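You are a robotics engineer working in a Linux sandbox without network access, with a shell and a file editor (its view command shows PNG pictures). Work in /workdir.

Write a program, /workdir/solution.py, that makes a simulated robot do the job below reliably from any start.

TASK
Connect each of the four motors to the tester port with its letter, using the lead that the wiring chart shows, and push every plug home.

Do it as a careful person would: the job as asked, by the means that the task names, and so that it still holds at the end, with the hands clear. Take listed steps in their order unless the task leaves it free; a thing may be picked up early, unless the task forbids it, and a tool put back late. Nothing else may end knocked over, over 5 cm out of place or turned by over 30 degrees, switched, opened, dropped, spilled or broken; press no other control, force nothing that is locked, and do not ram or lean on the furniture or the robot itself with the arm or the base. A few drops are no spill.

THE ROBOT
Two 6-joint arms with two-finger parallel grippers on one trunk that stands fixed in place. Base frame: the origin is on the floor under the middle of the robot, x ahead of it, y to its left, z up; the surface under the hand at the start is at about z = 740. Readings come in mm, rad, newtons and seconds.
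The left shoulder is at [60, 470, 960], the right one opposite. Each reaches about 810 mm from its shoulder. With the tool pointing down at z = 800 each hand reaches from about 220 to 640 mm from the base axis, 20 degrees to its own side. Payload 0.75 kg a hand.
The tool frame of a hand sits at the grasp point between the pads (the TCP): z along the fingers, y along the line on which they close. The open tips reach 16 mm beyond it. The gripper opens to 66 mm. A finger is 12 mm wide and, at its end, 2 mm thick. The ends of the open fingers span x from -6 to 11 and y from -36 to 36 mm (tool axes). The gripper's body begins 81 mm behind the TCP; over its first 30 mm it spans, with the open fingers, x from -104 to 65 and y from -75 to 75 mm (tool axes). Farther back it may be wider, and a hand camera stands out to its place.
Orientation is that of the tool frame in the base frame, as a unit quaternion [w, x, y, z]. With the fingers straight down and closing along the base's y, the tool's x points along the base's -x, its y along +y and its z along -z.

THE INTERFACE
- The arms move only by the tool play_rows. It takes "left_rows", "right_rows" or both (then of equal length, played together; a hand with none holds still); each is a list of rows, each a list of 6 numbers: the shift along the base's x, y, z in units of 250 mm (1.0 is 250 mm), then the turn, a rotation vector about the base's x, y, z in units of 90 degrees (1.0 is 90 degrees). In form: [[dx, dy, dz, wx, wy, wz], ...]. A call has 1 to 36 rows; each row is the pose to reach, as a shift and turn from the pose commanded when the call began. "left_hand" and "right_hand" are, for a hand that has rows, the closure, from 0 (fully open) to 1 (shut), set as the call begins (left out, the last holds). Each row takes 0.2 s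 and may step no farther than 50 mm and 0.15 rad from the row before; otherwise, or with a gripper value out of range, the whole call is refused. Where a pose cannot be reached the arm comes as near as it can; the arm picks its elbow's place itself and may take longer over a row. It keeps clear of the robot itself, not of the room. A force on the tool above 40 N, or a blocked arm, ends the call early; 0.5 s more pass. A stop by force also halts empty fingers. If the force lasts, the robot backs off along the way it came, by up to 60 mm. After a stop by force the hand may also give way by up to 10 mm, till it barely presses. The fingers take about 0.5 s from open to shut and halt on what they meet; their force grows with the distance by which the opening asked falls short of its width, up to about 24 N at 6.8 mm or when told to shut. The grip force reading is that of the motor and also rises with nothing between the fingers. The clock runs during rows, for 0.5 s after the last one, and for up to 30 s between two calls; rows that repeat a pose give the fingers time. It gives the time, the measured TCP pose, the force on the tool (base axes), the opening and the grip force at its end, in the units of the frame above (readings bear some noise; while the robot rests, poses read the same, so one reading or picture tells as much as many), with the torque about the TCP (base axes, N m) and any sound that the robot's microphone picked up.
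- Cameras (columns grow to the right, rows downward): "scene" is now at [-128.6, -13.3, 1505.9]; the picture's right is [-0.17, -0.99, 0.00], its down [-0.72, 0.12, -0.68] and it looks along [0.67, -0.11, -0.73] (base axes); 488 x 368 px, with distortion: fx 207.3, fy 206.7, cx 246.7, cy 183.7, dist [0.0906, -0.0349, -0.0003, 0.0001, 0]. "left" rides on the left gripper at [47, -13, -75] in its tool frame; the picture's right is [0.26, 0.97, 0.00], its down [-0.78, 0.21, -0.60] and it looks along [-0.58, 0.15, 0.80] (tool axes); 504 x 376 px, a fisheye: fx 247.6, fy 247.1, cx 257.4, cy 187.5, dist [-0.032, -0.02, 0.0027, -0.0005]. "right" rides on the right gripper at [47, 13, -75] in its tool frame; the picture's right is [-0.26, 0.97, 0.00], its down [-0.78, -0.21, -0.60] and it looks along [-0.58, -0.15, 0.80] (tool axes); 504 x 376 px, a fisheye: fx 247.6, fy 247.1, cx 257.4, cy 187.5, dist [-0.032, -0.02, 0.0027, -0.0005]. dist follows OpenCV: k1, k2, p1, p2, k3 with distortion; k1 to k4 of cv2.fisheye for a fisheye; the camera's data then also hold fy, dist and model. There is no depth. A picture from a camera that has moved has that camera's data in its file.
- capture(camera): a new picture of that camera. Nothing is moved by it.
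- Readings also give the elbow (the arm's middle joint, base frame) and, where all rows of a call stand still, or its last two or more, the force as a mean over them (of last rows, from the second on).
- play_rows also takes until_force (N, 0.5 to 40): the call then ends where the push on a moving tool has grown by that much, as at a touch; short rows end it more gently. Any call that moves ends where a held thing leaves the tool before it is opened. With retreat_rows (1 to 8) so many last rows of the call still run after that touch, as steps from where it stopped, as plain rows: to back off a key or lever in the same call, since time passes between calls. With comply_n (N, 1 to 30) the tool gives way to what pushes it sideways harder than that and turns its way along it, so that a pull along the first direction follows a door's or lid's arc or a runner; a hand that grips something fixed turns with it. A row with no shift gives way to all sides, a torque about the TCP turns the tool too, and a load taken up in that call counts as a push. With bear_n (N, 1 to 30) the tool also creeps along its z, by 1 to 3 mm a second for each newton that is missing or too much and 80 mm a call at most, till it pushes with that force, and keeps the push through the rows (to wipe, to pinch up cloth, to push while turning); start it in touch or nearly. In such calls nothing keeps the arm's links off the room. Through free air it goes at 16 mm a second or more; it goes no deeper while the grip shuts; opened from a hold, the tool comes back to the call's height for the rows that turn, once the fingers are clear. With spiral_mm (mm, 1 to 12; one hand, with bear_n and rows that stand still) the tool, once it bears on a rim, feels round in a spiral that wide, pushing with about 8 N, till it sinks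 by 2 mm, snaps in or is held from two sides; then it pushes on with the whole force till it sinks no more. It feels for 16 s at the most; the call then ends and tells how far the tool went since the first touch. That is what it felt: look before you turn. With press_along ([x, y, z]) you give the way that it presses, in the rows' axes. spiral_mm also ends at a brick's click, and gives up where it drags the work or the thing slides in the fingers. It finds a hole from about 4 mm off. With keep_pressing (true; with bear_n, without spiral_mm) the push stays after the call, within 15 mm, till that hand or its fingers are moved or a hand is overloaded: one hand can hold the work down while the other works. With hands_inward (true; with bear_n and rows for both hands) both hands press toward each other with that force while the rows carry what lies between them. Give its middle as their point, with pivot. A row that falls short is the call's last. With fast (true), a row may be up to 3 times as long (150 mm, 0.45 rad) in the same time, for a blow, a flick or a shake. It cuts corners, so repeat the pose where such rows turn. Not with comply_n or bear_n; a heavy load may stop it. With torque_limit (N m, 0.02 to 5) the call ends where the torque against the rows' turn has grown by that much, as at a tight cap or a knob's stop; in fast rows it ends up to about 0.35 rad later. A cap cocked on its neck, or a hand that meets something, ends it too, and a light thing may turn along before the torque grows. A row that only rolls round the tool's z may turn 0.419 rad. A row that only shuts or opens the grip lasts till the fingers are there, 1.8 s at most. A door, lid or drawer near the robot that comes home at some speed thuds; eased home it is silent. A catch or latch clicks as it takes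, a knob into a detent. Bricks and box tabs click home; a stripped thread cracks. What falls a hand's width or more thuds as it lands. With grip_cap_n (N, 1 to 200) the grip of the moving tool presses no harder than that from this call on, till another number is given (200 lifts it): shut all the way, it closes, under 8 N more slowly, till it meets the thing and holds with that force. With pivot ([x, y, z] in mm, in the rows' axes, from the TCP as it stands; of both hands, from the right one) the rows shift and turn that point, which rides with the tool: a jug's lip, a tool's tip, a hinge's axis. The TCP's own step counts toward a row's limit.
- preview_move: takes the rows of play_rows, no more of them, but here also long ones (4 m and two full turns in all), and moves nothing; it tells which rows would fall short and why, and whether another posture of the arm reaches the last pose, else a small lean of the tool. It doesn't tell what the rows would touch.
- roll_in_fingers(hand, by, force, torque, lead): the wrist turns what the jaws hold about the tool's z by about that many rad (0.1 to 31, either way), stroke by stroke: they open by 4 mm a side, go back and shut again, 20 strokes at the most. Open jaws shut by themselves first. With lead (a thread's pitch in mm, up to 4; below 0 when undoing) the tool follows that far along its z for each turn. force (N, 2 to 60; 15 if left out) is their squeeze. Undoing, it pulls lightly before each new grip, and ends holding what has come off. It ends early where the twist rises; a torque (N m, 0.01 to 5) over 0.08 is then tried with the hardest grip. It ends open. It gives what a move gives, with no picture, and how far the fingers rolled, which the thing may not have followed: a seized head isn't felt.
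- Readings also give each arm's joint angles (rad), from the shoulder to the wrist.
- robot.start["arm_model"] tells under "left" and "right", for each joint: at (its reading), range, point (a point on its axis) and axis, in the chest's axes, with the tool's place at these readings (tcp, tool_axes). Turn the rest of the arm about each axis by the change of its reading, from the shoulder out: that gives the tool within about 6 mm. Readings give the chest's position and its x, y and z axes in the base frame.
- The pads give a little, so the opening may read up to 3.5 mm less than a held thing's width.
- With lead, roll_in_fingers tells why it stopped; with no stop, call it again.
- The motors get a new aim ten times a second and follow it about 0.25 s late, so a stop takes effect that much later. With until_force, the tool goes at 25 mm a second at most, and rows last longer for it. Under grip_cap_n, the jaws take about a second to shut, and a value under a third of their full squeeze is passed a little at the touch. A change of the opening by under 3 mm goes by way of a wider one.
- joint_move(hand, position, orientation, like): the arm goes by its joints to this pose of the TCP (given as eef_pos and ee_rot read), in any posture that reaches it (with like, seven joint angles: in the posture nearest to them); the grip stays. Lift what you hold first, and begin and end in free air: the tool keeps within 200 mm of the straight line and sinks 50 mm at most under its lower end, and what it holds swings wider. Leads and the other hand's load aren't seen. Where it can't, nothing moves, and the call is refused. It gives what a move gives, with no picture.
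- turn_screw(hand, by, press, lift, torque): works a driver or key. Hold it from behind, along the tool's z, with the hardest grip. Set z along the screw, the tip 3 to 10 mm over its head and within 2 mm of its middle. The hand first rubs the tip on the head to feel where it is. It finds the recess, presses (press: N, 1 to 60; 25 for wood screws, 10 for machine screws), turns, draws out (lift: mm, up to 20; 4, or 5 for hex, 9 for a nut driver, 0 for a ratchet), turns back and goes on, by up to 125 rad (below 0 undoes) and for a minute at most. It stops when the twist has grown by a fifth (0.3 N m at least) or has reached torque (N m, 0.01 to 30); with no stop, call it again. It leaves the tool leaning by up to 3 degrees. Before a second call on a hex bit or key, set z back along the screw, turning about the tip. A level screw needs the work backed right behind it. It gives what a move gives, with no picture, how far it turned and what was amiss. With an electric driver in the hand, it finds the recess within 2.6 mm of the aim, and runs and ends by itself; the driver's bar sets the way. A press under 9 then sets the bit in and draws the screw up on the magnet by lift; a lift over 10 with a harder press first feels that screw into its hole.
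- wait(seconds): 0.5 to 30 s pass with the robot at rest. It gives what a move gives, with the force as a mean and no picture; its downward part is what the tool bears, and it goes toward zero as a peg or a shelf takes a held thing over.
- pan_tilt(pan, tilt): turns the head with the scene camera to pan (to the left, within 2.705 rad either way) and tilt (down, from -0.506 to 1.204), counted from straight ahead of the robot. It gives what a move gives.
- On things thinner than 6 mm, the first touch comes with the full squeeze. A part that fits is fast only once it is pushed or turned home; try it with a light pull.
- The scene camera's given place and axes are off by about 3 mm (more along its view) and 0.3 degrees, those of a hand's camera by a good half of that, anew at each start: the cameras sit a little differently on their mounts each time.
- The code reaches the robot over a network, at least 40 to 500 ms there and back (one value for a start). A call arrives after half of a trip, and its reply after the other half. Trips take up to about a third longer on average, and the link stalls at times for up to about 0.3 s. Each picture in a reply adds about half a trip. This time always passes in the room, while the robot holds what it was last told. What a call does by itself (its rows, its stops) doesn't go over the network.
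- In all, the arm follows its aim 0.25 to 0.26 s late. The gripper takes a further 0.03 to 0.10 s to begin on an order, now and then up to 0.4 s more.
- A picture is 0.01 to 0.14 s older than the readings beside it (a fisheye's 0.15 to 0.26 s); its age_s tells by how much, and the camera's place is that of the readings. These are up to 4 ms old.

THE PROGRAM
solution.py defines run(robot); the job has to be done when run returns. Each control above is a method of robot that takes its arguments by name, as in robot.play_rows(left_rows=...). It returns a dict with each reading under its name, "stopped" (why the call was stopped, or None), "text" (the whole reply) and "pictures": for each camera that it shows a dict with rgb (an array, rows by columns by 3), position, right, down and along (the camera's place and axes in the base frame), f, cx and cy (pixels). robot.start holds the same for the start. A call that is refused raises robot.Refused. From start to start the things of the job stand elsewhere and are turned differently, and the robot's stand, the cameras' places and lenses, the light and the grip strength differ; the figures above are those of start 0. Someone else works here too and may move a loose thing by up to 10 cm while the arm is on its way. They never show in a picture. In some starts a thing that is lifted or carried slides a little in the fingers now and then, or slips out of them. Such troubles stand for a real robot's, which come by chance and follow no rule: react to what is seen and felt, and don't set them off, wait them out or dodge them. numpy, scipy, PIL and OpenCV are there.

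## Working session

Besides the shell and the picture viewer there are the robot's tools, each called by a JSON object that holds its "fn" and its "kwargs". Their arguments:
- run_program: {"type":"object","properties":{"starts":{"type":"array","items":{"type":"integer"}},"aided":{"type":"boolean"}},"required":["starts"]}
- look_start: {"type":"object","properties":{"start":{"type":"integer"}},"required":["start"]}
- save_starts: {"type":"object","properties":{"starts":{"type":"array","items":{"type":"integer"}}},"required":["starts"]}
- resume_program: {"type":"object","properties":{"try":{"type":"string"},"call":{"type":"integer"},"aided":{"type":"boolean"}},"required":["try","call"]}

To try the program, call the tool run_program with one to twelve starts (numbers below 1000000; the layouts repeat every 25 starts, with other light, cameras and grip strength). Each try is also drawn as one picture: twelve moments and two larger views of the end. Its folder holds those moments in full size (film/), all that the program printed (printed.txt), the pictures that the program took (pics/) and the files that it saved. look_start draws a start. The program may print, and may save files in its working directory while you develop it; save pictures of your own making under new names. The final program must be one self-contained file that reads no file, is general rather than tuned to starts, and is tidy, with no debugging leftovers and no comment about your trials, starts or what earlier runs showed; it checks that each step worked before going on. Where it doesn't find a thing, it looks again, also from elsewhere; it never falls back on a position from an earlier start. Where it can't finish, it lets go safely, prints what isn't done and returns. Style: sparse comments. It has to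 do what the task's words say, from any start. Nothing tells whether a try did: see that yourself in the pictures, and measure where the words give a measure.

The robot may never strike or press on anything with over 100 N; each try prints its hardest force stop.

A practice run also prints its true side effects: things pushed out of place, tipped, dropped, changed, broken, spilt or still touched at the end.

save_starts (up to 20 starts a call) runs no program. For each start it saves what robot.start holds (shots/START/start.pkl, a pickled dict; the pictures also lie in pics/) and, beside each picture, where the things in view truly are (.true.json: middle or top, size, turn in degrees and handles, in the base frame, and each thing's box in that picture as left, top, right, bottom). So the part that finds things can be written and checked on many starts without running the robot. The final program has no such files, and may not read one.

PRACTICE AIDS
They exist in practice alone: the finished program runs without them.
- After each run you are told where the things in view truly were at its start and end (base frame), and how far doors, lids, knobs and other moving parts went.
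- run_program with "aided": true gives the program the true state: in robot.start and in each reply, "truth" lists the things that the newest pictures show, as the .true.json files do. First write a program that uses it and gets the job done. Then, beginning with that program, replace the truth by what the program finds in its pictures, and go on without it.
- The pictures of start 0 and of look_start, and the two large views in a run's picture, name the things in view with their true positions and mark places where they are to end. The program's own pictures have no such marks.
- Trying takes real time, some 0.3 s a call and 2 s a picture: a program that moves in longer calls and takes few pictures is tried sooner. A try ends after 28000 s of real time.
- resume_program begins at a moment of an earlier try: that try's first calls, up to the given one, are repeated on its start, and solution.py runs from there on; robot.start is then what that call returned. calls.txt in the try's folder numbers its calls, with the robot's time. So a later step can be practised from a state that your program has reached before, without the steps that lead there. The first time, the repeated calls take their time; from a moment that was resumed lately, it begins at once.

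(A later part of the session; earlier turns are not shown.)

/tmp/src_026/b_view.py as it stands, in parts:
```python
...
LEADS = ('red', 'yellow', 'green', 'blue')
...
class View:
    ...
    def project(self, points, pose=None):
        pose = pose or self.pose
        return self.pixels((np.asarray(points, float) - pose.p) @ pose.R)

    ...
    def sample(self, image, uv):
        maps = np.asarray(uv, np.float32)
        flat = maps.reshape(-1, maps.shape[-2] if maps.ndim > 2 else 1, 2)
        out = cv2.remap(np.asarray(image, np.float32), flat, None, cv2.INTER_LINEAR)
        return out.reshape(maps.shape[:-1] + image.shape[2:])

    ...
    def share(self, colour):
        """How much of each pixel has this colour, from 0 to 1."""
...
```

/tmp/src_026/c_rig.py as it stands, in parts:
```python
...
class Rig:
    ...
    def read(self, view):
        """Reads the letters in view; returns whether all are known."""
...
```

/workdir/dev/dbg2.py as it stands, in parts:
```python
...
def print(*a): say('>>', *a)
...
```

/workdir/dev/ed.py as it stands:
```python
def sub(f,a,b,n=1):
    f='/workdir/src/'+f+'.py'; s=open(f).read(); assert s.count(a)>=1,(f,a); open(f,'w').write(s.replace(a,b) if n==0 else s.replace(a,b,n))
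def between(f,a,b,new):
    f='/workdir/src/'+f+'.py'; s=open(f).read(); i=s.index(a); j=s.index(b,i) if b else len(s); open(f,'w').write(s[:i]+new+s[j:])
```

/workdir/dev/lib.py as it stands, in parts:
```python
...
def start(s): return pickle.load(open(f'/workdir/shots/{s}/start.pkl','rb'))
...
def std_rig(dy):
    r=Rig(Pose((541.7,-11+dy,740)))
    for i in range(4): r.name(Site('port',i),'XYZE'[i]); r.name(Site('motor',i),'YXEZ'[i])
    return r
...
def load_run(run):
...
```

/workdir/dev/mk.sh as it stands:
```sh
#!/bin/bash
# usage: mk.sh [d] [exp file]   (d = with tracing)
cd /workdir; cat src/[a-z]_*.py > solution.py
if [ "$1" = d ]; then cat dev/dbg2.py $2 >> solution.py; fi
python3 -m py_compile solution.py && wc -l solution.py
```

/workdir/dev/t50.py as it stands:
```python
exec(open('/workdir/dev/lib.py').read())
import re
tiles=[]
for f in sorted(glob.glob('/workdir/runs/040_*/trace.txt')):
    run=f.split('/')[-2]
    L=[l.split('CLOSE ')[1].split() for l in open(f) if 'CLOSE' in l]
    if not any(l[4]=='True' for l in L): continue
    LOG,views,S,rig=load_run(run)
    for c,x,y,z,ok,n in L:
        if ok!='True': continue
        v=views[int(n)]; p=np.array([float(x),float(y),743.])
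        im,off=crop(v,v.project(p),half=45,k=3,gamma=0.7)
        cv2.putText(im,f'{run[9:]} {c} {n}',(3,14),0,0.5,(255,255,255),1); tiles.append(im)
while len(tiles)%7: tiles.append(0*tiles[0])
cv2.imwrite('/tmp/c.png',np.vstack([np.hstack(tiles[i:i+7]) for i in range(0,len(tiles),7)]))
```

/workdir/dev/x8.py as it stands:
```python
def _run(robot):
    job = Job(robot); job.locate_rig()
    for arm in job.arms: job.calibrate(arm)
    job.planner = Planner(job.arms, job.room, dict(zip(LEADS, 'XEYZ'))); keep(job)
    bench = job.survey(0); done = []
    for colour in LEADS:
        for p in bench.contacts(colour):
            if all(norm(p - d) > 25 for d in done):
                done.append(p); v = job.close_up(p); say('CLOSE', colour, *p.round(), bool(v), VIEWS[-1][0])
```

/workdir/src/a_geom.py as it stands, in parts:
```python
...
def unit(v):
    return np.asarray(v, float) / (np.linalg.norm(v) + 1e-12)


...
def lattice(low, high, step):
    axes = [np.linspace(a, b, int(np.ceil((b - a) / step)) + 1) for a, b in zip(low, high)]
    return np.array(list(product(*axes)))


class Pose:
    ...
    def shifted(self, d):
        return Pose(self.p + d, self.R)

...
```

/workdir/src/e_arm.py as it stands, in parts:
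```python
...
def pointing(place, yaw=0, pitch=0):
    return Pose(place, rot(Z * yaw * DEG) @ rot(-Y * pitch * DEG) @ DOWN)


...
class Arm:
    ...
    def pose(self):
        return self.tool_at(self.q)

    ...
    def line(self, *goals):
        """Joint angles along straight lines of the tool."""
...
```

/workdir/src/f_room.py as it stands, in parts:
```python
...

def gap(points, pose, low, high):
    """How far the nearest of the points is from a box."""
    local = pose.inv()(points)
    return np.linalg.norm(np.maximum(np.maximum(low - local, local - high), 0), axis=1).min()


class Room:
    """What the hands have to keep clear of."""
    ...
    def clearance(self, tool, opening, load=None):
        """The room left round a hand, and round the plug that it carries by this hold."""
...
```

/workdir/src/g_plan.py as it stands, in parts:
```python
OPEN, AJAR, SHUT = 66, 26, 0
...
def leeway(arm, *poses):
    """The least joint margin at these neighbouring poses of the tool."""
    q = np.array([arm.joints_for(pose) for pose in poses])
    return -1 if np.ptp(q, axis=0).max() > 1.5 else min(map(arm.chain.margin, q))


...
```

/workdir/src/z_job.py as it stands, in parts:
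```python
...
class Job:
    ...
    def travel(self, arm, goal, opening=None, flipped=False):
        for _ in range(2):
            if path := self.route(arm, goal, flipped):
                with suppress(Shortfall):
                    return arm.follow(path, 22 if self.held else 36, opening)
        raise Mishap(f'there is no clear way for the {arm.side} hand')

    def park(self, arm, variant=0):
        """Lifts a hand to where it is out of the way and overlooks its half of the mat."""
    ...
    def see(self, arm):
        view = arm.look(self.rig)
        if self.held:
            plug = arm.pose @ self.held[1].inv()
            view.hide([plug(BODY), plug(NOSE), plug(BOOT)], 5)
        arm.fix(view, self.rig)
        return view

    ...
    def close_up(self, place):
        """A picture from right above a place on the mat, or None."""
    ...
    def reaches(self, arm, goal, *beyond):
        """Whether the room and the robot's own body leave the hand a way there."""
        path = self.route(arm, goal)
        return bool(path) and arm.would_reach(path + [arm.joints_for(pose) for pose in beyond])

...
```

View /tmp/c.png

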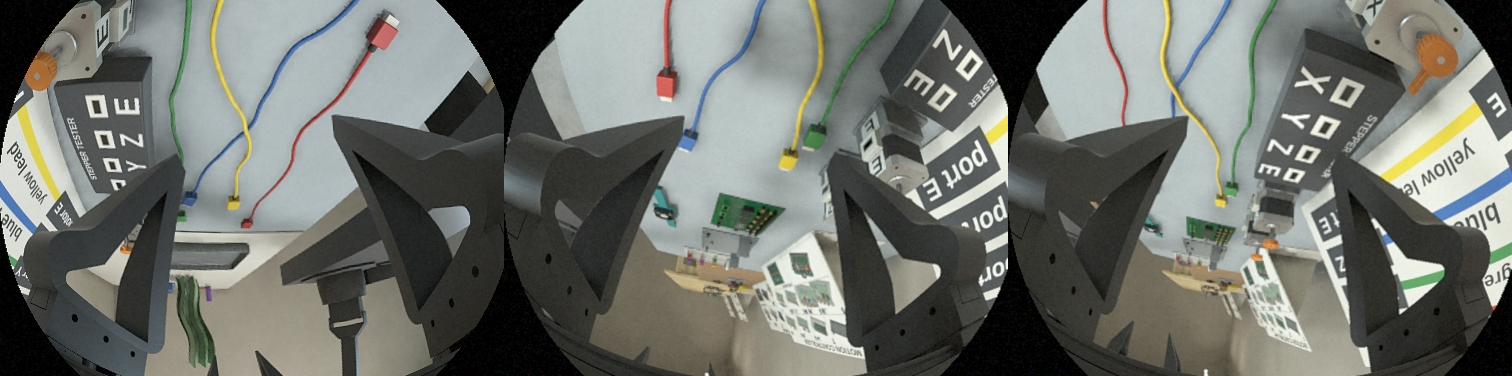

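```bash
cd /workdir; cat > dev/t52.py <<'E'
exec(open('/workdir/dev/lib.py').read())
class R: pass
r=R(); r.start=start(0)
arms=[Arm(r,'left'),Arm(r,'right')]
for dy in (0,100):
  rig=std_rig(dy); room=Room(rig)
  for yaw,pitch in [(90,-25),(60,-25),(120,-25),(90,-10),(30,-25),(0,-15),(0,0),(60,-5)]:
    out=''
    for x in (260,330,400,450,490):
        for y in range(-300,301,75):
            place=np.array([x,y+rig.pose.p[1],743.]); ok=0
            for arm in arms:
                R0=pointing(place,-arm.sign*yaw,pitch).R
                look=R0@arm.mount.R[:,2]; d=unit(look-1.5*Z)
                goal=Pose(place-160*d,R0)@Pose(-arm.mount.p)
                ok+= leeway(arm,goal)>0.1 and room.clearance(goal,OPEN)>15
            out+=str(ok)
        out+=' '
    print(dy,yaw,pitch,out,look.round(2))
E
python3 dev/t52.py
```

```text
0 90 -25 111111111 111101111 111100111 100000001 100000001  [ 0.16  0.18 -0.97]
0 60 -25 111111111 111101111 111000111 100000001 000000000  [ 0.23  0.08 -0.97]
0 120 -25 111121111 111111111 111101111 111100111 000000000  [ 0.04  0.24 -0.97]
0 90 -10 111121111 111121111 111101111 111101111 100000001  [ 0.16  0.43 -0.89]
0 30 -25 111121111 111101111 111100111 000000000 000000000  [ 0.24 -0.04 -0.97]
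0 0 -15 111122111 111121111 111101111 000000000 000000000  [ 0.35 -0.16 -0.92]
0 0 0 111222111 111121111 111121111 111101111 000000000  [ 0.58 -0.16 -0.8 ]
0 60 -5 111122111 111121111 111111111 111101111 100000001  [ 0.39  0.36 -0.85]
100 90 -25 111111111 111011111 110011111 100001001 100000001  [ 0.16  0.18 -0.97]
100 60 -25 111111111 111011111 110001111 100001001 000000000  [ 0.23  0.08 -0.97]
100 120 -25 111211111 111111111 111011111 110011111 000001000  [ 0.04  0.24 -0.97]
100 90 -10 111211111 111211111 111011111 110011111 100001001  [ 0.16  0.43 -0.89]
100 30 -25 111211111 111011111 110011111 000000000 000000000  [ 0.24 -0.04 -0.97]
100 0 -15 112211111 111211111 111011111 000000000 000000000  [ 0.35 -0.16 -0.92]
100 0 0 112221111 111211111 111211111 111011111 000000000  [ 0.58 -0.16 -0.8 ]
100 60 -5 112211111 111211111 111111111 111011111 100000001  [ 0.39  0.36 -0.85]
```

```bash
cd /workdir; sed -i 's/for yaw,pitch in .*/for yaw,pitch in [(90,-10),(90,0),(110,0),(70,5),(45,5),(0,10),(-20,15)]:/; s/look-1.5\*Z/look-0.6*Z/; s/160\*d/170*d/; s/look.round(2)/d.round(2)/; s/for dy in (0,100)/for dy in (0,100,-50)/' dev/t52.py; python3 dev/t52.py
```

```text
0 90 -10 111122111 111121111 111111111 111101111 100000001  [ 0.1   0.28 -0.96]
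0 90 0 111222111 111122111 111121111 111111111 100000001  [ 0.1   0.38 -0.92]
0 110 0 111222111 111122111 111121111 111111111 100000001  [-0.03  0.39 -0.92]
0 70 5 111222111 111222111 111122111 111121111 100010001  [ 0.24  0.37 -0.9 ]
0 45 5 111222111 111222111 111121111 111121111 110010011  [ 0.38  0.23 -0.9 ]
0 0 10 111222111 111122111 111121111 111121111 111111111  [ 0.48 -0.11 -0.87]
0 -20 15 111122111 111121111 111121111 111111111 111101111  [ 0.46 -0.28 -0.84]
100 90 -10 112211111 111211111 111111111 111011111 100010001  [ 0.1   0.28 -0.96]
100 90 0 112221111 112211111 111211111 111111111 100010001  [ 0.1   0.38 -0.92]
100 110 0 112221111 112211111 111211111 111111111 100010001  [-0.03  0.39 -0.92]
100 70 5 112221111 112221111 112211111 111211111 100110001  [ 0.24  0.37 -0.9 ]
100 45 5 112221111 112221111 111211111 111211111 110110011  [ 0.38  0.23 -0.9 ]
100 0 10 112221111 112211111 111211111 111211111 111111111  [ 0.48 -0.11 -0.87]
100 -20 15 112211111 111211111 111211111 111111111 111011111  [ 0.46 -0.28 -0.84]
-50 90 -10 111122111 111112111 111111111 111110111 100000001  [ 0.1   0.28 -0.96]
-50 90 0 111122211 111122111 111112111 111111111 100010001  [ 0.1   0.38 -0.92]
-50 110 0 111122211 111122111 111112111 111111111 100010001  [-0.03  0.39 -0.92]
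-50 70 5 111122211 111122211 111122111 111112111 100010001  [ 0.24  0.37 -0.9 ]
-50 45 5 111122211 111122211 111112111 111112111 110010011  [ 0.38  0.23 -0.9 ]
-50 0 10 111122211 111122111 111112111 111112111 111111111  [ 0.48 -0.11 -0.87]
-50 -20 15 111122111 111112111 111112111 111111111 111110111  [ 0.46 -0.28 -0.84]
```

```bash
cd /workdir; python3 - <<'E'
exec(open('dev/ed.py').read())
between('z_job','    def close_up','    def reaches','''    def close_up(self, place):
        """A picture from close above a place on the mat, or None."""
        for (yaw, pitch), arm in product([(90, 0), (60, 5), (0, 10)], sorted(self.arms, key=lambda arm: -arm.sign * place[1])):
            over = pointing(place, -arm.sign * yaw, pitch)
            goal = over.shifted(-165 * unit(over.R @ arm.mount.R[:, 2] - 0.6 * Z)) @ Pose(-arm.mount.p)
            if leeway(arm, goal) > 0.1 and self.room.clearance(goal, OPEN) > 15 and self.reaches(arm, goal):
                self.travel(arm, goal, OPEN)
                view = self.see(arm)
                self.park(arm)
                return view

''')
E
dev/mk.sh d dev/x8.py
```

```text
1771 solution.py
```

{"fn": "run_program", "kwargs": {"starts": [1,3,4,9,11,13,14,15,17,19,8,18]}}

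```text
start 1: the program ran to its end; ended at 65 s after 34 calls; force stops 0; side effects: none; picture: runs/041_start1/film.png
truly, at the start (base frame, mm): blue motor lead middle [407.0, 47.0, 743.0]; blue motor plug middle [458.0, 232.0, 746.0], turned -15.0 degrees; blue motor plug middle [357.0, -138.0, 746.0], turned 164.0 degrees; red motor lead middle [343.0, 130.0, 743.0]; red motor plug middle [349.0, 322.0, 746.0], turned -2.0 degrees; red motor plug middle [337.0, -62.0, 746.0], turned 178.0 degrees; yellow motor lead middle [429.0, 53.0, 744.0]; yellow motor plug middle [391.0, 239.0, 746.0], turned 3.0 degrees; yellow motor plug middle [472.0, -132.0, 746.0], turned -176.0 degrees; green motor lead middle [478.0, 106.0, 743.0]; green motor plug middle [469.0, 297.0, 746.0], turned 6.0 degrees; green motor plug middle [484.0, -86.0, 746.0], turned -178.0 degrees; towel tray middle [440.0, 555.0, 752.0], turned -90.0 degrees; fan bridge middle [305.0, -370.0, 750.0], turned -87.0 degrees
truly, at the end (base frame, mm): blue motor lead middle [407.0, 47.0, 743.0]; blue motor plug middle [458.0, 232.0, 746.0], turned -15.0 degrees; blue motor plug middle [357.0, -138.0, 746.0], turned 164.0 degrees; red motor lead middle [343.0, 130.0, 743.0]; red motor plug middle [349.0, 322.0, 746.0], turned -2.0 degrees; red motor plug middle [337.0, -62.0, 746.0], turned 178.0 degrees; yellow motor lead middle [429.0, 53.0, 744.0]; yellow motor plug middle [391.0, 239.0, 746.0], turned 3.0 degrees; yellow motor plug middle [472.0, -132.0, 746.0], turned -176.0 degrees; green motor lead middle [478.0, 106.0, 743.0]; green motor plug middle [469.0, 297.0, 746.0], turned 6.0 degrees; green motor plug middle [484.0, -86.0, 746.0], turned -178.0 degrees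; control board middle [455.0, -335.0, 750.0], turned -93.0 degrees; fan bridge middle [305.0, -370.0, 750.0], turned -87.0 degrees; towel tray middle [440.0, 555.0, 752.0], turned -90.0 degrees; wiring chart middle [717.0, 101.0, 873.0], turned -98.0 degrees

start 3: the program ran to its end; ended at 55 s after 26 calls; force stops 0; side effects: none; picture: runs/041_start3/film.png
truly, at the start (base frame, mm): blue motor lead middle [279.0, -135.0, 743.0]; blue motor plug middle [297.0, 56.0, 746.0], turned -2.0 degrees; blue motor plug middle [246.0, -324.0, 746.0], turned 169.0 degrees; red motor lead middle [462.0, -47.0, 743.0]; red motor plug middle [448.0, 145.0, 746.0], turned 4.0 degrees; red motor plug middle [464.0, -238.0, 746.0], turned 178.0 degrees; yellow motor lead middle [347.0, -7.0, 743.0]; yellow motor plug middle [303.0, 180.0, 746.0], turned 13.0 degrees; yellow motor plug middle [390.0, -194.0, 746.0], turned -167.0 degrees; green motor lead middle [460.0, 28.0, 744.0]; green motor plug middle [488.0, 217.0, 746.0], turned -4.0 degrees; green motor plug middle [429.0, -161.0, 746.0], turned 174.0 degrees; control board middle [455.0, -435.0, 750.0], turned -93.0 degrees; fan bridge middle [305.0, -470.0, 750.0], turned -87.0 degrees
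truly, at the end (base frame, mm): blue motor lead middle [279.0, -135.0, 743.0]; blue motor plug middle [297.0, 56.0, 746.0], turned -2.0 degrees; blue motor plug middle [246.0, -324.0, 746.0], turned 169.0 degrees; red motor lead middle [462.0, -47.0, 743.0]; red motor plug middle [448.0, 145.0, 746.0], turned 4.0 degrees; red motor plug middle [464.0, -238.0, 746.0], turned 178.0 degrees; yellow motor lead middle [347.0, -7.0, 743.0]; yellow motor plug middle [303.0, 180.0, 746.0], turned 13.0 degrees; yellow motor plug middle [390.0, -194.0, 746.0], turned -167.0 degrees; green motor lead middle [460.0, 28.0, 744.0]; green motor plug middle [488.0, 217.0, 746.0], turned -4.0 degrees; green motor plug middle [429.0, -161.0, 746.0], turned 174.0 degrees; control board middle [455.0, -435.0, 750.0], turned -93.0 degrees; towel tray middle [440.0, 455.0, 752.0], turned -90.0 degrees; fan bridge middle [305.0, -470.0, 750.0], turned -87.0 degrees; wiring chart middle [744.0, -74.0, 873.0], turned -80.0 degrees

start 4: the program ran to its end; ended at 73 s after 42 calls; force stops 0; side effects: none; picture: runs/041_start4/film.png
truly, at the start (base frame, mm): blue motor lead middle [302.0, -139.0, 743.0]; blue motor plug middle [364.0, 43.0, 746.0], turned -19.0 degrees; blue motor plug middle [239.0, -320.0, 746.0], turned 161.0 degrees; red motor lead middle [349.0, 32.0, 743.0]; red motor plug middle [349.0, 224.0, 746.0], turned 0.0 degrees; red motor plug middle [349.0, -160.0, 746.0], turned 180.0 degrees; yellow motor lead middle [383.0, -108.0, 744.0]; yellow motor plug middle [418.0, 80.0, 746.0], turned -14.0 degrees; yellow motor plug middle [360.0, -299.0, 746.0], turned 174.0 degrees; green motor lead middle [397.0, -38.0, 743.0]; green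 motor plug middle [368.0, 151.0, 746.0], turned 4.0 degrees; green motor plug middle [425.0, -228.0, 746.0], turned -174.0 degrees; towel tray middle [440.0, 455.0, 752.0], turned -90.0 degrees; fan bridge middle [305.0, -470.0, 750.0], turned -87.0 degrees; control board middle [455.0, -435.0, 750.0], turned -93.0 degrees
truly, at the end (base frame, mm): blue motor lead middle [302.0, -139.0, 743.0]; blue motor plug middle [364.0, 43.0, 746.0], turned -19.0 degrees; blue motor plug middle [239.0, -320.0, 746.0], turned 161.0 degrees; red motor lead middle [349.0, 32.0, 743.0]; red motor plug middle [349.0, 224.0, 746.0], turned 0.0 degrees; red motor plug middle [349.0, -160.0, 746.0], turned 180.0 degrees; yellow motor lead middle [383.0, -108.0, 744.0]; yellow motor plug middle [418.0, 80.0, 746.0], turned -14.0 degrees; yellow motor plug middle [360.0, -299.0, 746.0], turned 174.0 degrees; green motor lead middle [397.0, -38.0, 743.0]; green motor plug middle [368.0, 151.0, 746.0], turned 4.0 degrees; green motor plug middle [425.0, -228.0, 746.0], turned -174.0 degrees; control board middle [455.0, -435.0, 750.0], turned -93.0 degrees; fan bridge middle [305.0, -470.0, 750.0], turned -87.0 degrees; towel tray middle [440.0, 455.0, 752.0], turned -90.0 degrees; wiring chart middle [741.0, -86.0, 873.0], turned -80.0 degrees

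start 9: the program ran to its end; ended at 67 s after 34 calls; force stops 0; side effects: none; picture: runs/041_start9/film.png
truly, at the start (base frame, mm): blue motor lead middle [295.0, -180.0, 743.0]; blue motor plug middle [275.0, 11.0, 746.0], turned 6.0 degrees; blue motor plug middle [314.0, -371.0, 746.0], turned -174.0 degrees; red motor lead middle [389.0, 26.0, 744.0]; red motor plug middle [321.0, 205.0, 746.0], turned 14.0 degrees; red motor plug middle [484.0, -139.0, 750.0], turned -145.0 degrees; yellow motor lead middle [481.0, -169.0, 743.0]; yellow motor plug middle [487.0, 23.0, 746.0], turned -2.0 degrees; yellow motor plug middle [474.0, -361.0, 746.0], turned 179.0 degrees; green motor lead middle [462.0, -94.0, 743.0]; green motor plug middle [435.0, 96.0, 746.0], turned 7.0 degrees; green motor plug middle [513.0, -277.0, 746.0], turned -156.0 degrees; towel tray middle [440.0, 355.0, 752.0], turned -90.0 degrees; control board middle [455.0, -535.0, 750.0], turned -93.0 degrees; fan bridge middle [305.0, -570.0, 750.0], turned -87.0 degrees
truly, at the end (base frame, mm): blue motor lead middle [295.0, -180.0, 743.0]; blue motor plug middle [275.0, 11.0, 746.0], turned 6.0 degrees; blue motor plug middle [314.0, -371.0, 746.0], turned -174.0 degrees; red motor lead middle [389.0, 26.0, 744.0]; red motor plug middle [321.0, 205.0, 746.0], turned 14.0 degrees; red motor plug middle [484.0, -139.0, 750.0], turned -145.0 degrees; yellow motor lead middle [481.0, -169.0, 743.0]; yellow motor plug middle [487.0, 23.0, 746.0], turned -2.0 degrees; yellow motor plug middle [474.0, -361.0, 746.0], turned 179.0 degrees; green motor lead middle [462.0, -94.0, 743.0]; green motor plug middle [435.0, 96.0, 746.0], turned 7.0 degrees; green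 motor plug middle [513.0, -277.0, 746.0], turned -156.0 degrees; towel tray middle [440.0, 355.0, 752.0], turned -90.0 degrees; control board middle [455.0, -535.0, 750.0], turned -93.0 degrees; fan bridge middle [305.0, -570.0, 750.0], turned -87.0 degrees; wiring chart middle [733.0, -133.0, 873.0], turned -84.0 degrees

start 11: the program ran to its end; ended at 63 s after 34 calls; force stops 0; side effects: none; picture: runs/041_start11/film.png
truly, at the start (base frame, mm): blue motor lead middle [311.0, 38.0, 743.0]; blue motor plug middle [282.0, 227.0, 746.0], turned 1.0 degrees; blue motor plug middle [352.0, -149.0, 746.0], turned -170.0 degrees; red motor lead middle [269.0, 18.0, 744.0]; red motor plug middle [338.0, 191.0, 746.0], turned -34.0 degrees; red motor plug middle [283.0, -164.0, 746.0], turned -157.0 degrees; yellow motor lead middle [454.0, 52.0, 743.0]; yellow motor plug middle [473.0, 242.0, 746.0], turned -2.0 degrees; yellow motor plug middle [436.0, -139.0, 746.0], turned 175.0 degrees; green motor lead middle [442.0, 114.0, 744.0]; green motor plug middle [401.0, 301.0, 746.0], turned 6.0 degrees; green motor plug middle [487.0, -72.0, 746.0], turned -171.0 degrees; towel tray middle [440.0, 555.0, 752.0], turned -90.0 degrees; control board middle [455.0, -335.0, 750.0], turned -93.0 degrees; fan bridge middle [305.0, -370.0, 750.0], turned -87.0 degrees; wiring chart middle [703.0, 81.0, 873.0], turned -95.0 degrees
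truly, at the end (base frame, mm): blue motor lead middle [311.0, 38.0, 743.0]; blue motor plug middle [282.0, 227.0, 746.0], turned 1.0 degrees; blue motor plug middle [352.0, -149.0, 746.0], turned -170.0 degrees; red motor lead middle [269.0, 18.0, 744.0]; red motor plug middle [338.0, 191.0, 746.0], turned -34.0 degrees; red motor plug middle [283.0, -164.0, 746.0], turned -157.0 degrees; yellow motor lead middle [454.0, 52.0, 743.0]; yellow motor plug middle [473.0, 242.0, 746.0], turned -2.0 degrees; yellow motor plug middle [436.0, -139.0, 746.0], turned 175.0 degrees; green motor lead middle [442.0, 114.0, 744.0]; green motor plug middle [401.0, 301.0, 746.0], turned 6.0 degrees; green motor plug middle [487.0, -72.0, 746.0], turned -171.0 degrees; control board middle [455.0, -335.0, 750.0], turned -93.0 degrees; fan bridge middle [305.0, -370.0, 750.0], turned -87.0 degrees; towel tray middle [440.0, 555.0, 752.0], turned -90.0 degrees; wiring chart middle [703.0, 81.0, 873.0], turned -95.0 degrees

start 13: the program ran to its end; ended at 58 s after 30 calls; force stops 0; side effects: none; picture: runs/041_start13/film.png
truly, at the start (base frame, mm): blue motor lead middle [292.0, -198.0, 744.0]; blue motor plug middle [306.0, -7.0, 746.0], turned -3.0 degrees; blue motor plug middle [270.0, -388.0, 746.0], turned 173.0 degrees; red motor lead middle [285.0, -157.0, 743.0]; red motor plug middle [259.0, 29.0, 746.0], turned -6.0 degrees; red motor plug middle [336.0, -340.0, 746.0], turned -170.0 degrees; yellow motor lead middle [399.0, -169.0, 744.0]; yellow motor plug middle [422.0, 21.0, 746.0], turned -11.0 degrees; yellow motor plug middle [384.0, -361.0, 746.0], turned 175.0 degrees; green motor lead middle [394.0, -81.0, 743.0]; green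 motor plug middle [357.0, 103.0, 746.0], turned -3.0 degrees; green motor plug middle [470.0, -256.0, 746.0], turned -157.0 degrees; control board middle [455.0, -535.0, 750.0], turned -93.0 degrees; fan bridge middle [305.0, -570.0, 750.0], turned -87.0 degrees; wiring chart middle [707.0, -98.0, 873.0], turned -87.0 degrees; towel tray middle [440.0, 355.0, 752.0], turned -90.0 degrees
truly, at the end (base frame, mm): blue motor lead middle [292.0, -198.0, 744.0]; blue motor plug middle [306.0, -7.0, 746.0], turned -3.0 degrees; blue motor plug middle [270.0, -388.0, 746.0], turned 173.0 degrees; red motor lead middle [285.0, -157.0, 743.0]; red motor plug middle [259.0, 29.0, 746.0], turned -6.0 degrees; red motor plug middle [336.0, -340.0, 746.0], turned -170.0 degrees; yellow motor lead middle [399.0, -169.0, 744.0]; yellow motor plug middle [422.0, 21.0, 746.0], turned -11.0 degrees; yellow motor plug middle [384.0, -361.0, 746.0], turned 175.0 degrees; green motor lead middle [394.0, -81.0, 743.0]; green motor plug middle [357.0, 103.0, 746.0], turned -3.0 degrees; green motor plug middle [470.0, -256.0, 746.0], turned -157.0 degrees; towel tray middle [440.0, 355.0, 752.0], turned -90.0 degrees; control board middle [455.0, -535.0, 750.0], turned -93.0 degrees; fan bridge middle [305.0, -570.0, 750.0], turned -87.0 degrees; wiring chart middle [707.0, -98.0, 873.0], turned -87.0 degrees

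start 14: the program ran to its end; ended at 54 s after 30 calls; force stops 0; side effects: none; picture: runs/041_start14/film.png
truly, at the start (base frame, mm): blue motor lead middle [331.0, -83.0, 743.0]; blue motor plug middle [319.0, 109.0, 746.0], turned 4.0 degrees; blue motor plug middle [343.0, -274.0, 746.0], turned -176.0 degrees; red motor lead middle [461.0, -89.0, 743.0]; red motor plug middle [464.0, 103.0, 746.0], turned -2.0 degrees; red motor plug middle [461.0, -280.0, 746.0], turned -180.0 degrees; yellow motor lead middle [395.0, -160.0, 743.0]; yellow motor plug middle [376.0, 31.0, 746.0], turned 6.0 degrees; yellow motor plug middle [414.0, -351.0, 746.0], turned -174.0 degrees; green motor lead middle [483.0, -2.0, 744.0]; green motor plug middle [507.0, 188.0, 746.0], turned -6.0 degrees; green motor plug middle [439.0, -188.0, 746.0], turned 161.0 degrees; control board middle [455.0, -485.0, 750.0], turned -93.0 degrees; fan bridge middle [305.0, -520.0, 750.0], turned -87.0 degrees; wiring chart middle [703.0, -30.0, 873.0], turned -94.0 degrees; towel tray middle [440.0, 405.0, 752.0], turned -90.0 degrees
truly, at the end (base frame, mm): blue motor lead middle [331.0, -83.0, 743.0]; blue motor plug middle [319.0, 109.0, 746.0], turned 4.0 degrees; blue motor plug middle [343.0, -274.0, 746.0], turned -176.0 degrees; red motor lead middle [461.0, -89.0, 743.0]; red motor plug middle [464.0, 103.0, 746.0], turned -2.0 degrees; red motor plug middle [461.0, -280.0, 746.0], turned -180.0 degrees; yellow motor lead middle [395.0, -160.0, 743.0]; yellow motor plug middle [376.0, 31.0, 746.0], turned 6.0 degrees; yellow motor plug middle [414.0, -351.0, 746.0], turned -174.0 degrees; green motor lead middle [483.0, -2.0, 744.0]; green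 motor plug middle [507.0, 188.0, 746.0], turned -6.0 degrees; green motor plug middle [439.0, -188.0, 746.0], turned 161.0 degrees; control board middle [455.0, -485.0, 750.0], turned -93.0 degrees; towel tray middle [440.0, 405.0, 752.0], turned -90.0 degrees; fan bridge middle [305.0, -520.0, 750.0], turned -87.0 degrees; wiring chart middle [703.0, -30.0, 873.0], turned -94.0 degrees

start 15: the program ran to its end; ended at 66 s after 34 calls; force stops 0; side effects: none; picture: runs/041_start15/film.png
truly, at the start (base frame, mm): blue motor lead middle [285.0, -131.0, 743.0]; blue motor plug middle [265.0, 60.0, 746.0], turned 6.0 degrees; blue motor plug middle [306.0, -322.0, 746.0], turned -174.0 degrees; red motor lead middle [461.0, -63.0, 743.0]; red motor plug middle [460.0, 128.0, 746.0], turned -3.0 degrees; red motor plug middle [459.0, -253.0, 746.0], turned 176.0 degrees; yellow motor lead middle [450.0, -67.0, 744.0]; yellow motor plug middle [500.0, 118.0, 746.0], turned -10.0 degrees; yellow motor plug middle [407.0, -253.0, 746.0], turned 173.0 degrees; green motor lead middle [414.0, 40.0, 743.0]; green motor plug middle [407.0, 232.0, 746.0], turned 2.0 degrees; green motor plug middle [417.0, -152.0, 749.0], turned 180.0 degrees
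truly, at the end (base frame, mm): blue motor lead middle [285.0, -131.0, 743.0]; blue motor plug middle [265.0, 60.0, 746.0], turned 6.0 degrees; blue motor plug middle [306.0, -322.0, 746.0], turned -174.0 degrees; red motor lead middle [461.0, -63.0, 743.0]; red motor plug middle [460.0, 128.0, 746.0], turned -3.0 degrees; red motor plug middle [459.0, -253.0, 746.0], turned 176.0 degrees; yellow motor lead middle [450.0, -67.0, 744.0]; yellow motor plug middle [500.0, 118.0, 746.0], turned -10.0 degrees; yellow motor plug middle [407.0, -253.0, 746.0], turned 173.0 degrees; green motor lead middle [414.0, 40.0, 743.0]; green motor plug middle [407.0, 232.0, 746.0], turned 2.0 degrees; green motor plug middle [417.0, -152.0, 749.0], turned 180.0 degrees; control board middle [455.0, -435.0, 750.0], turned -93.0 degrees; towel tray middle [440.0, 455.0, 752.0], turned -90.0 degrees; fan bridge middle [305.0, -470.0, 750.0], turned -87.0 degrees; wiring chart middle [710.0, -69.0, 873.0], turned -100.0 degrees

start 17: the program ran to its end; ended at 60 s after 30 calls; force stops 0; side effects: none; picture: runs/041_start17/film.png
truly, at the start (base frame, mm): blue motor lead middle [298.0, -134.0, 744.0]; blue motor plug middle [262.0, 54.0, 746.0], turned 14.0 degrees; blue motor plug middle [310.0, -324.0, 746.0], turned -179.0 degrees; red motor lead middle [325.0, 20.0, 743.0]; red motor plug middle [341.0, 202.0, 746.0], turned 10.0 degrees; red motor plug middle [223.0, -131.0, 746.0], turned 133.0 degrees; yellow motor lead middle [422.0, -86.0, 743.0]; yellow motor plug middle [383.0, 101.0, 746.0], turned 10.0 degrees; yellow motor plug middle [459.0, -274.0, 746.0], turned -174.0 degrees; green motor lead middle [445.0, -57.0, 744.0];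 green motor plug middle [476.0, 132.0, 746.0], turned -7.0 degrees; green motor plug middle [401.0, -244.0, 746.0], turned 166.0 degrees; fan bridge middle [305.0, -470.0, 750.0], turned -87.0 degrees; control board middle [455.0, -435.0, 750.0], turned -93.0 degrees
truly, at the end (base frame, mm): blue motor lead middle [298.0, -134.0, 744.0]; blue motor plug middle [262.0, 54.0, 746.0], turned 14.0 degrees; blue motor plug middle [310.0, -324.0, 746.0], turned -179.0 degrees; red motor lead middle [325.0, 20.0, 743.0]; red motor plug middle [341.0, 202.0, 746.0], turned 10.0 degrees; red motor plug middle [223.0, -131.0, 746.0], turned 133.0 degrees; yellow motor lead middle [422.0, -86.0, 743.0]; yellow motor plug middle [383.0, 101.0, 746.0], turned 10.0 degrees; yellow motor plug middle [459.0, -274.0, 746.0], turned -174.0 degrees; green motor lead middle [445.0, -57.0, 744.0]; green motor plug middle [476.0, 132.0, 746.0], turned -7.0 degrees; green motor plug middle [401.0, -244.0, 746.0], turned 166.0 degrees; control board middle [455.0, -435.0, 750.0], turned -93.0 degrees; towel tray middle [440.0, 455.0, 752.0], turned -90.0 degrees; fan bridge middle [305.0, -470.0, 750.0], turned -87.0 degrees

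start 19: the program ran to its end; ended at 50 s after 26 calls; force stops 0; side effects: none; picture: runs/041_start19/film.png
truly, at the start (base frame, mm): blue motor lead middle [301.0, -16.0, 743.0]; blue motor plug middle [305.0, 176.0, 746.0], turned -1.0 degrees; blue motor plug middle [296.0, -208.0, 746.0], turned 179.0 degrees; red motor lead middle [354.0, 44.0, 743.0]; red motor plug middle [380.0, 234.0, 746.0], turned -8.0 degrees; red motor plug middle [329.0, -147.0, 746.0], turned 172.0 degrees; yellow motor lead middle [447.0, -125.0, 744.0]; yellow motor plug middle [468.0, 65.0, 746.0], turned -12.0 degrees; yellow motor plug middle [442.0, -317.0, 746.0], turned 178.0 degrees; green motor lead middle [457.0, -8.0, 743.0]; green motor plug middle [429.0, 181.0, 746.0], turned 3.0 degrees; green motor plug middle [492.0, -196.0, 746.0], turned -173.0 degrees; control board middle [455.0, -435.0, 750.0], turned -93.0 degrees; fan bridge middle [305.0, -470.0, 750.0], turned -87.0 degrees; wiring chart middle [713.0, 12.0, 873.0], turned -82.0 degrees; towel tray middle [440.0, 455.0, 752.0], turned -90.0 degrees
truly, at the end (base frame, mm): blue motor lead middle [301.0, -16.0, 743.0]; blue motor plug middle [305.0, 176.0, 746.0], turned -1.0 degrees; blue motor plug middle [296.0, -208.0, 746.0], turned 179.0 degrees; red motor lead middle [354.0, 44.0, 743.0]; red motor plug middle [380.0, 234.0, 746.0], turned -8.0 degrees; red motor plug middle [329.0, -147.0, 746.0], turned 172.0 degrees; yellow motor lead middle [447.0, -125.0, 744.0]; yellow motor plug middle [468.0, 65.0, 746.0], turned -12.0 degrees; yellow motor plug middle [442.0, -317.0, 746.0], turned 178.0 degrees; green motor lead middle [457.0, -8.0, 743.0]; green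 motor plug middle [429.0, 181.0, 746.0], turned 3.0 degrees; green motor plug middle [492.0, -196.0, 746.0], turned -173.0 degrees; control board middle [455.0, -435.0, 750.0], turned -93.0 degrees; towel tray middle [440.0, 455.0, 752.0], turned -90.0 degrees; fan bridge middle [305.0, -470.0, 750.0], turned -87.0 degrees; wiring chart middle [713.0, 12.0, 873.0], turned -82.0 degrees

start 8: the program ran to its end; ended at 58 s after 30 calls; force stops 0; side effects: none; picture: runs/041_start8/film.png
truly, at the start (base frame, mm): blue motor lead middle [281.0, -62.0, 743.0]; blue motor plug middle [244.0, 126.0, 746.0], turned 11.0 degrees; blue motor plug middle [318.0, -250.0, 746.0], turned -169.0 degrees; red motor lead middle [325.0, 81.0, 743.0]; red motor plug middle [296.0, 271.0, 746.0], turned 9.0 degrees; red motor plug middle [354.0, -108.0, 746.0], turned -171.0 degrees; yellow motor lead middle [456.0, -18.0, 743.0]; yellow motor plug middle [409.0, 168.0, 746.0], turned 15.0 degrees; yellow motor plug middle [506.0, -203.0, 746.0], turned -162.0 degrees; green motor lead middle [470.0, 58.0, 743.0]; green motor plug middle [452.0, 249.0, 746.0], turned 6.0 degrees; green motor plug middle [492.0, -133.0, 746.0], turned -171.0 degrees; fan bridge middle [305.0, -420.0, 750.0], turned -87.0 degrees; control board middle [455.0, -385.0, 750.0], turned -93.0 degrees; towel tray middle [440.0, 505.0, 752.0], turned -90.0 degrees; wiring chart middle [701.0, -59.0, 873.0], turned -87.0 degrees
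truly, at the end (base frame, mm): blue motor lead middle [281.0, -62.0, 743.0]; blue motor plug middle [244.0, 126.0, 746.0], turned 11.0 degrees; blue motor plug middle [318.0, -250.0, 746.0], turned -169.0 degrees; red motor lead middle [325.0, 81.0, 743.0]; red motor plug middle [296.0, 271.0, 746.0], turned 9.0 degrees; red motor plug middle [354.0, -108.0, 746.0], turned -171.0 degrees; yellow motor lead middle [456.0, -18.0, 743.0]; yellow motor plug middle [409.0, 168.0, 746.0], turned 15.0 degrees; yellow motor plug middle [506.0, -203.0, 746.0], turned -162.0 degrees; green motor lead middle [470.0, 58.0, 743.0]; green motor plug middle [452.0, 249.0, 746.0], turned 6.0 degrees; green motor plug middle [492.0, -133.0, 746.0], turned -171.0 degrees; control board middle [455.0, -385.0, 750.0], turned -93.0 degrees; fan bridge middle [305.0, -420.0, 750.0], turned -87.0 degrees; towel tray middle [440.0, 505.0, 752.0], turned -90.0 degrees; wiring chart middle [701.0, -59.0, 873.0], turned -87.0 degrees

start 18: the program ran to its end; ended at 53 s after 30 calls; force stops 0; side effects: none; picture: runs/041_start18/film.png
truly, at the start (base frame, mm): blue motor lead middle [327.0, -38.0, 743.0]; blue motor plug middle [307.0, 153.0, 746.0], turned 6.0 degrees; blue motor plug middle [346.0, -229.0, 746.0], turned -174.0 degrees; red motor lead middle [398.0, -23.0, 743.0]; red motor plug middle [372.0, 167.0, 746.0], turned 4.0 degrees; red motor plug middle [437.0, -211.0, 746.0], turned -166.0 degrees; yellow motor lead middle [358.0, 59.0, 743.0]; yellow motor plug middle [322.0, 247.0, 746.0], turned 12.0 degrees; yellow motor plug middle [398.0, -129.0, 746.0], turned -168.0 degrees; green motor lead middle [478.0, -3.0, 743.0]; green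 motor plug middle [483.0, 189.0, 746.0], turned -2.0 degrees; green motor plug middle [473.0, -195.0, 746.0], turned 178.0 degrees; control board middle [455.0, -385.0, 750.0], turned -93.0 degrees; fan bridge middle [305.0, -420.0, 750.0], turned -87.0 degrees; towel tray middle [440.0, 505.0, 752.0], turned -90.0 degrees
truly, at the end (base frame, mm): blue motor lead middle [327.0, -38.0, 743.0]; blue motor plug middle [307.0, 153.0, 746.0], turned 6.0 degrees; blue motor plug middle [346.0, -229.0, 746.0], turned -174.0 degrees; red motor lead middle [398.0, -23.0, 743.0]; red motor plug middle [372.0, 167.0, 746.0], turned 4.0 degrees; red motor plug middle [437.0, -211.0, 746.0], turned -166.0 degrees; yellow motor lead middle [358.0, 59.0, 743.0]; yellow motor plug middle [322.0, 247.0, 746.0], turned 12.0 degrees; yellow motor plug middle [398.0, -129.0, 746.0], turned -168.0 degrees; green motor lead middle [478.0, -3.0, 743.0]; green motor plug middle [483.0, 189.0, 746.0], turned -2.0 degrees; green motor plug middle [473.0, -195.0, 746.0], turned 178.0 degrees; control board middle [455.0, -385.0, 750.0], turned -93.0 degrees; fan bridge middle [305.0, -420.0, 750.0], turned -87.0 degrees; towel tray middle [440.0, 505.0, 752.0], turned -90.0 degrees; wiring chart middle [713.0, 96.0, 873.0], turned -88.0 degrees
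```

```bash
cd /workdir; sed -i 's/040_/041_/' dev/t50.py; python3 dev/t50.py; grep -c "CLOSE.*False" runs/041*/trace.txt | grep -v :0
```

```text
(no output)
```

View /tmp/c.png

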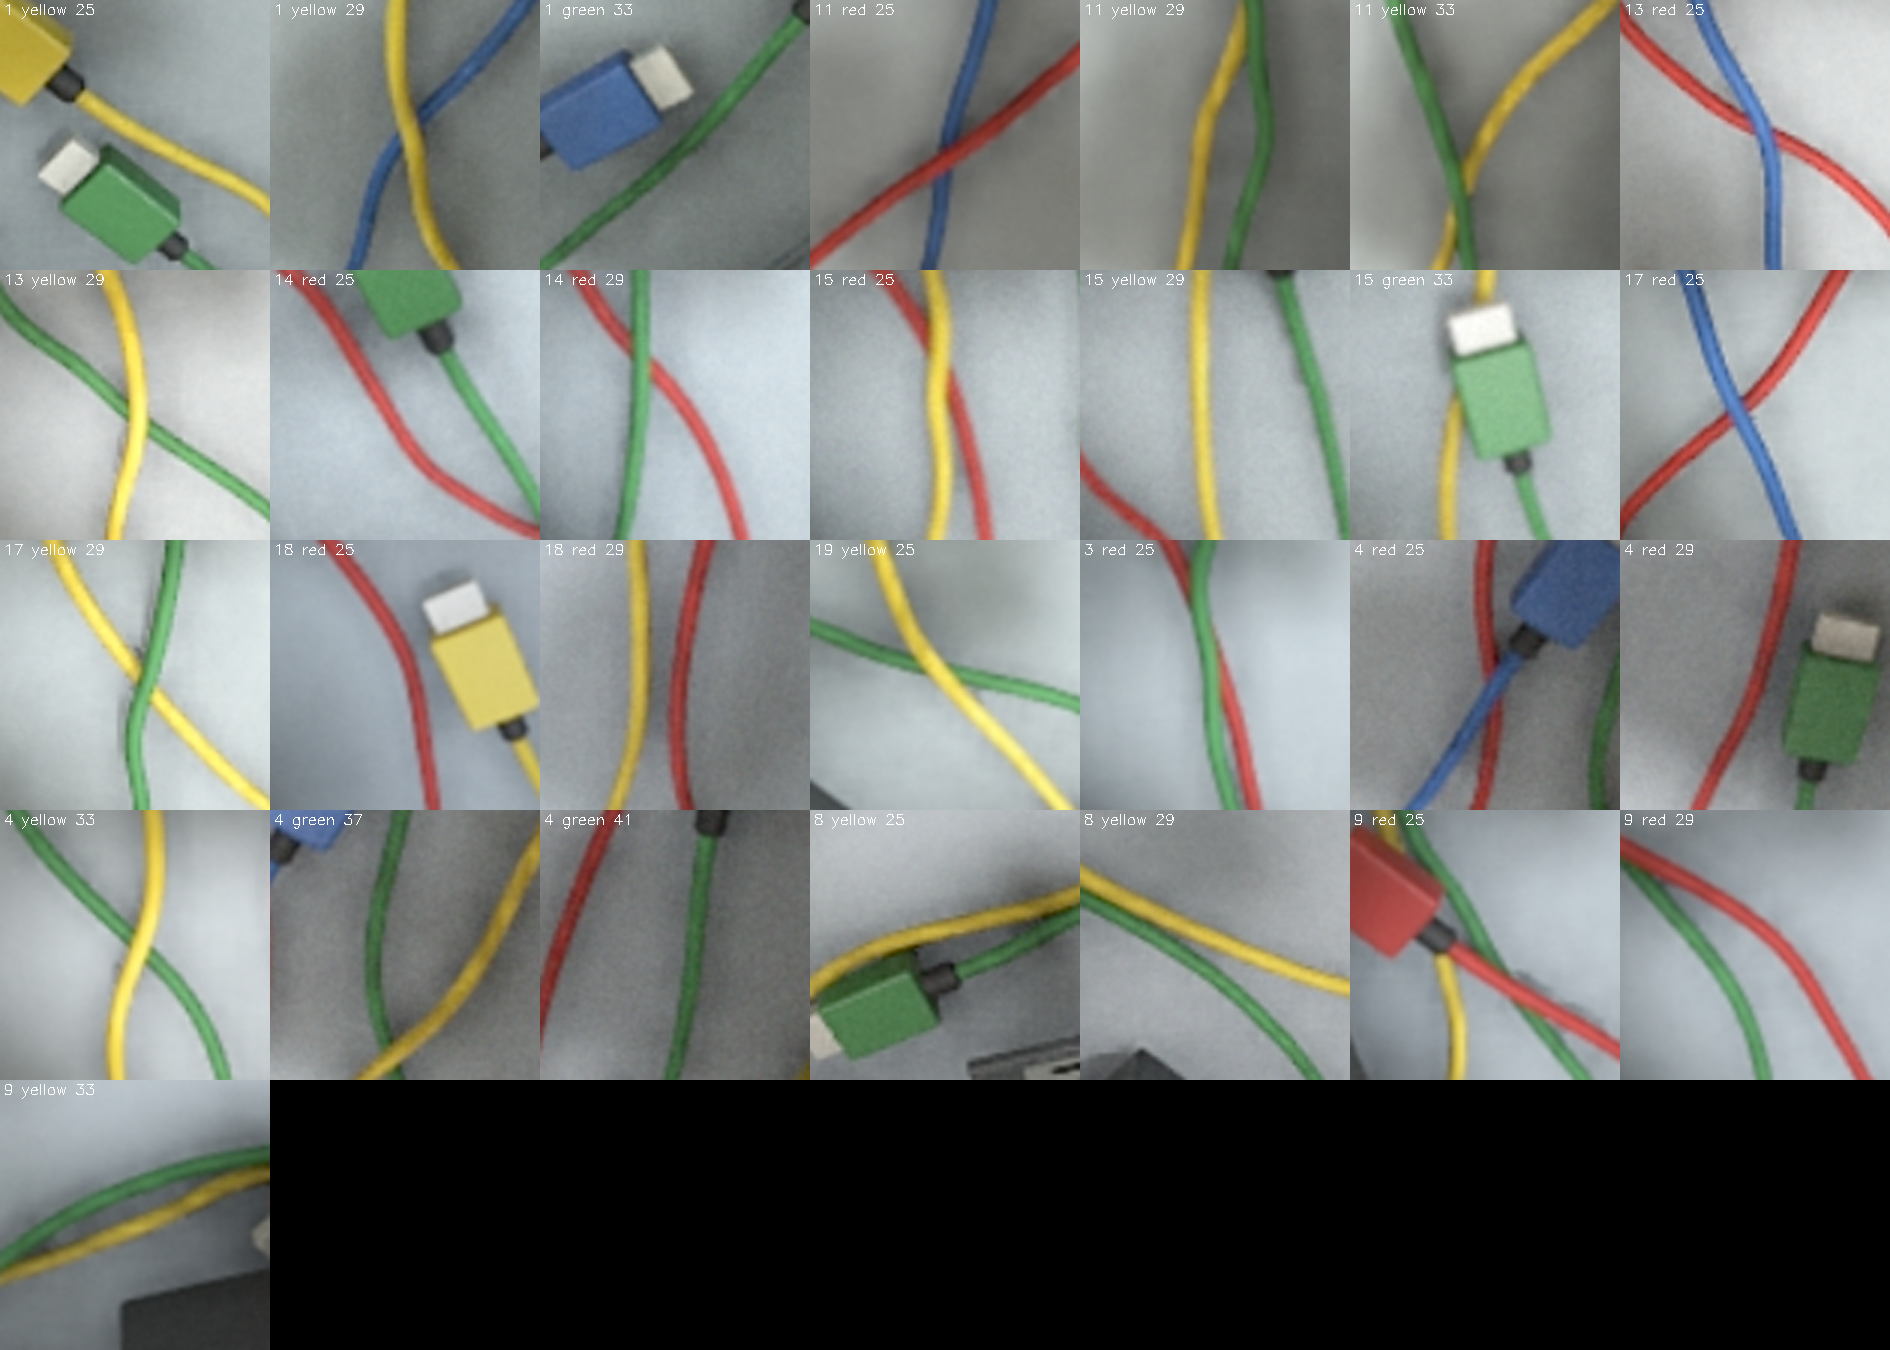

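```bash
cd /workdir; python3 - <<'E'
exec(open('dev/ed.py').read())
sub('f_room','def gap(points','''def overlying(view, colour, place):
    """The leads that lie on this one near a place: they fill the breaks in its line."""
    grid = lattice(place - [75, 75, 0], place + [75, 75, 0], 0.75).reshape(201, 201, 3)
    shares = {lead: view.sample(view.share(lead) * view.clear, view.project(grid)) for lead in LEADS}
    count, labels = cv2.connectedComponents(np.uint8(shares.pop(colour) > 0.45))
    pieces = [piece for i in range(1, count) if len(piece := np.argwhere(labels == i)) > 40]
    found = set()
    for a, b in combinations(pieces, 2):
        distances, nearest = cKDTree(b).query(a)
        i = distances.argmin()
        across = tuple(np.linspace(a[i], b[nearest[i]], 20).round().astype(int).T)
        found |= {other for other, share in shares.items() if distances[i] < 70 and (share[across] > 0.45).mean() > 0.3}
    return found


def gap(points''')
E
cat > dev/t53.py <<'E'
exec(open('/workdir/dev/lib.py').read())
for f in sorted(glob.glob('/workdir/runs/041_*/trace.txt')):
    run=f.split('/')[-2]
    L=[l.split('CLOSE ')[1].split() for l in open(f) if 'CLOSE' in l]
    LOG,views,S,rig=load_run(run)
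    for c,x,y,z,ok,n in L:
        v=views[int(n)]; p=np.array([float(x),float(y),743.])
        print(run[9:],c,n,[f'{o}>{k}' for k in LEADS for o in overlying(v,k,p)])
E
python3 dev/t53.py
```

```text
1 yellow 25 []
1 yellow 29 ['yellow>blue']
1 green 33 []
11 red 25 ['red>blue']
11 yellow 29 ['green>yellow']
11 yellow 33 []
13 red 25 ['blue>red']
13 yellow 29 ['yellow>green']
14 red 25 ['green>red']
14 red 29 ['green>red']
15 red 25 ['yellow>red']
15 yellow 29 ['yellow>red', 'green>yellow']
15 green 33 ['green>yellow']
17 red 25 ['blue>red']
17 yellow 29 ['green>yellow']
18 red 25 []
18 red 29 []
19 yellow 25 ['yellow>green']
3 red 25 ['green>red']
4 red 25 ['blue>red', 'yellow>green']
4 red 29 []
4 yellow 33 ['blue>red', 'yellow>green']
4 green 37 ['blue>red', 'yellow>green']
4 green 41 []
8 yellow 25 []
8 yellow 29 []
9 red 25 ['red>yellow', 'red>green']
9 red 29 ['red>green']
9 yellow 33 ['green>yellow', 'red>yellow']
```

```bash
cd /workdir; cat > dev/t54.py <<'E'
exec(open('/workdir/dev/lib.py').read())
LOG,views,S,rig=load_run('041_start11'); view=views[33]; place=np.array([446,112,743.]); colour='yellow'
L=[l.split('CLOSE ')[1].split() for l in open('runs/041_start11/trace.txt') if 'CLOSE' in l]; place=np.array(list(map(float,L[2][1:4])))
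grid = lattice(place - [75, 75, 0], place + [75, 75, 0], 0.75).reshape(201, 201, 3)
shares = {lead: view.sample(view.share(lead) * view.clear, view.project(grid)) for lead in LEADS}
count, labels = cv2.connectedComponents(np.uint8(shares.pop(colour) > 0.45))
pieces = [piece for i in range(1, count) if len(piece := np.argwhere(labels == i)) > 40]
print([len(p) for p in pieces])
for a, b in combinations(pieces, 2):
    distances, nearest = cKDTree(b).query(a); i = distances.argmin()
    across = tuple(np.linspace(a[i], b[nearest[i]], 20).round().astype(int).T)
    print(distances[i], shares['green'][across])
E
python3 dev/t54.py
```

```text
[415, 776]
9.848857801796104 [0.   0.   0.   0.01 0.12 0.12 0.4  0.4  0.96 0.96 0.99 0.99 0.78 0.78 0.37 0.37 0.01 0.   0.   0.  ]
```

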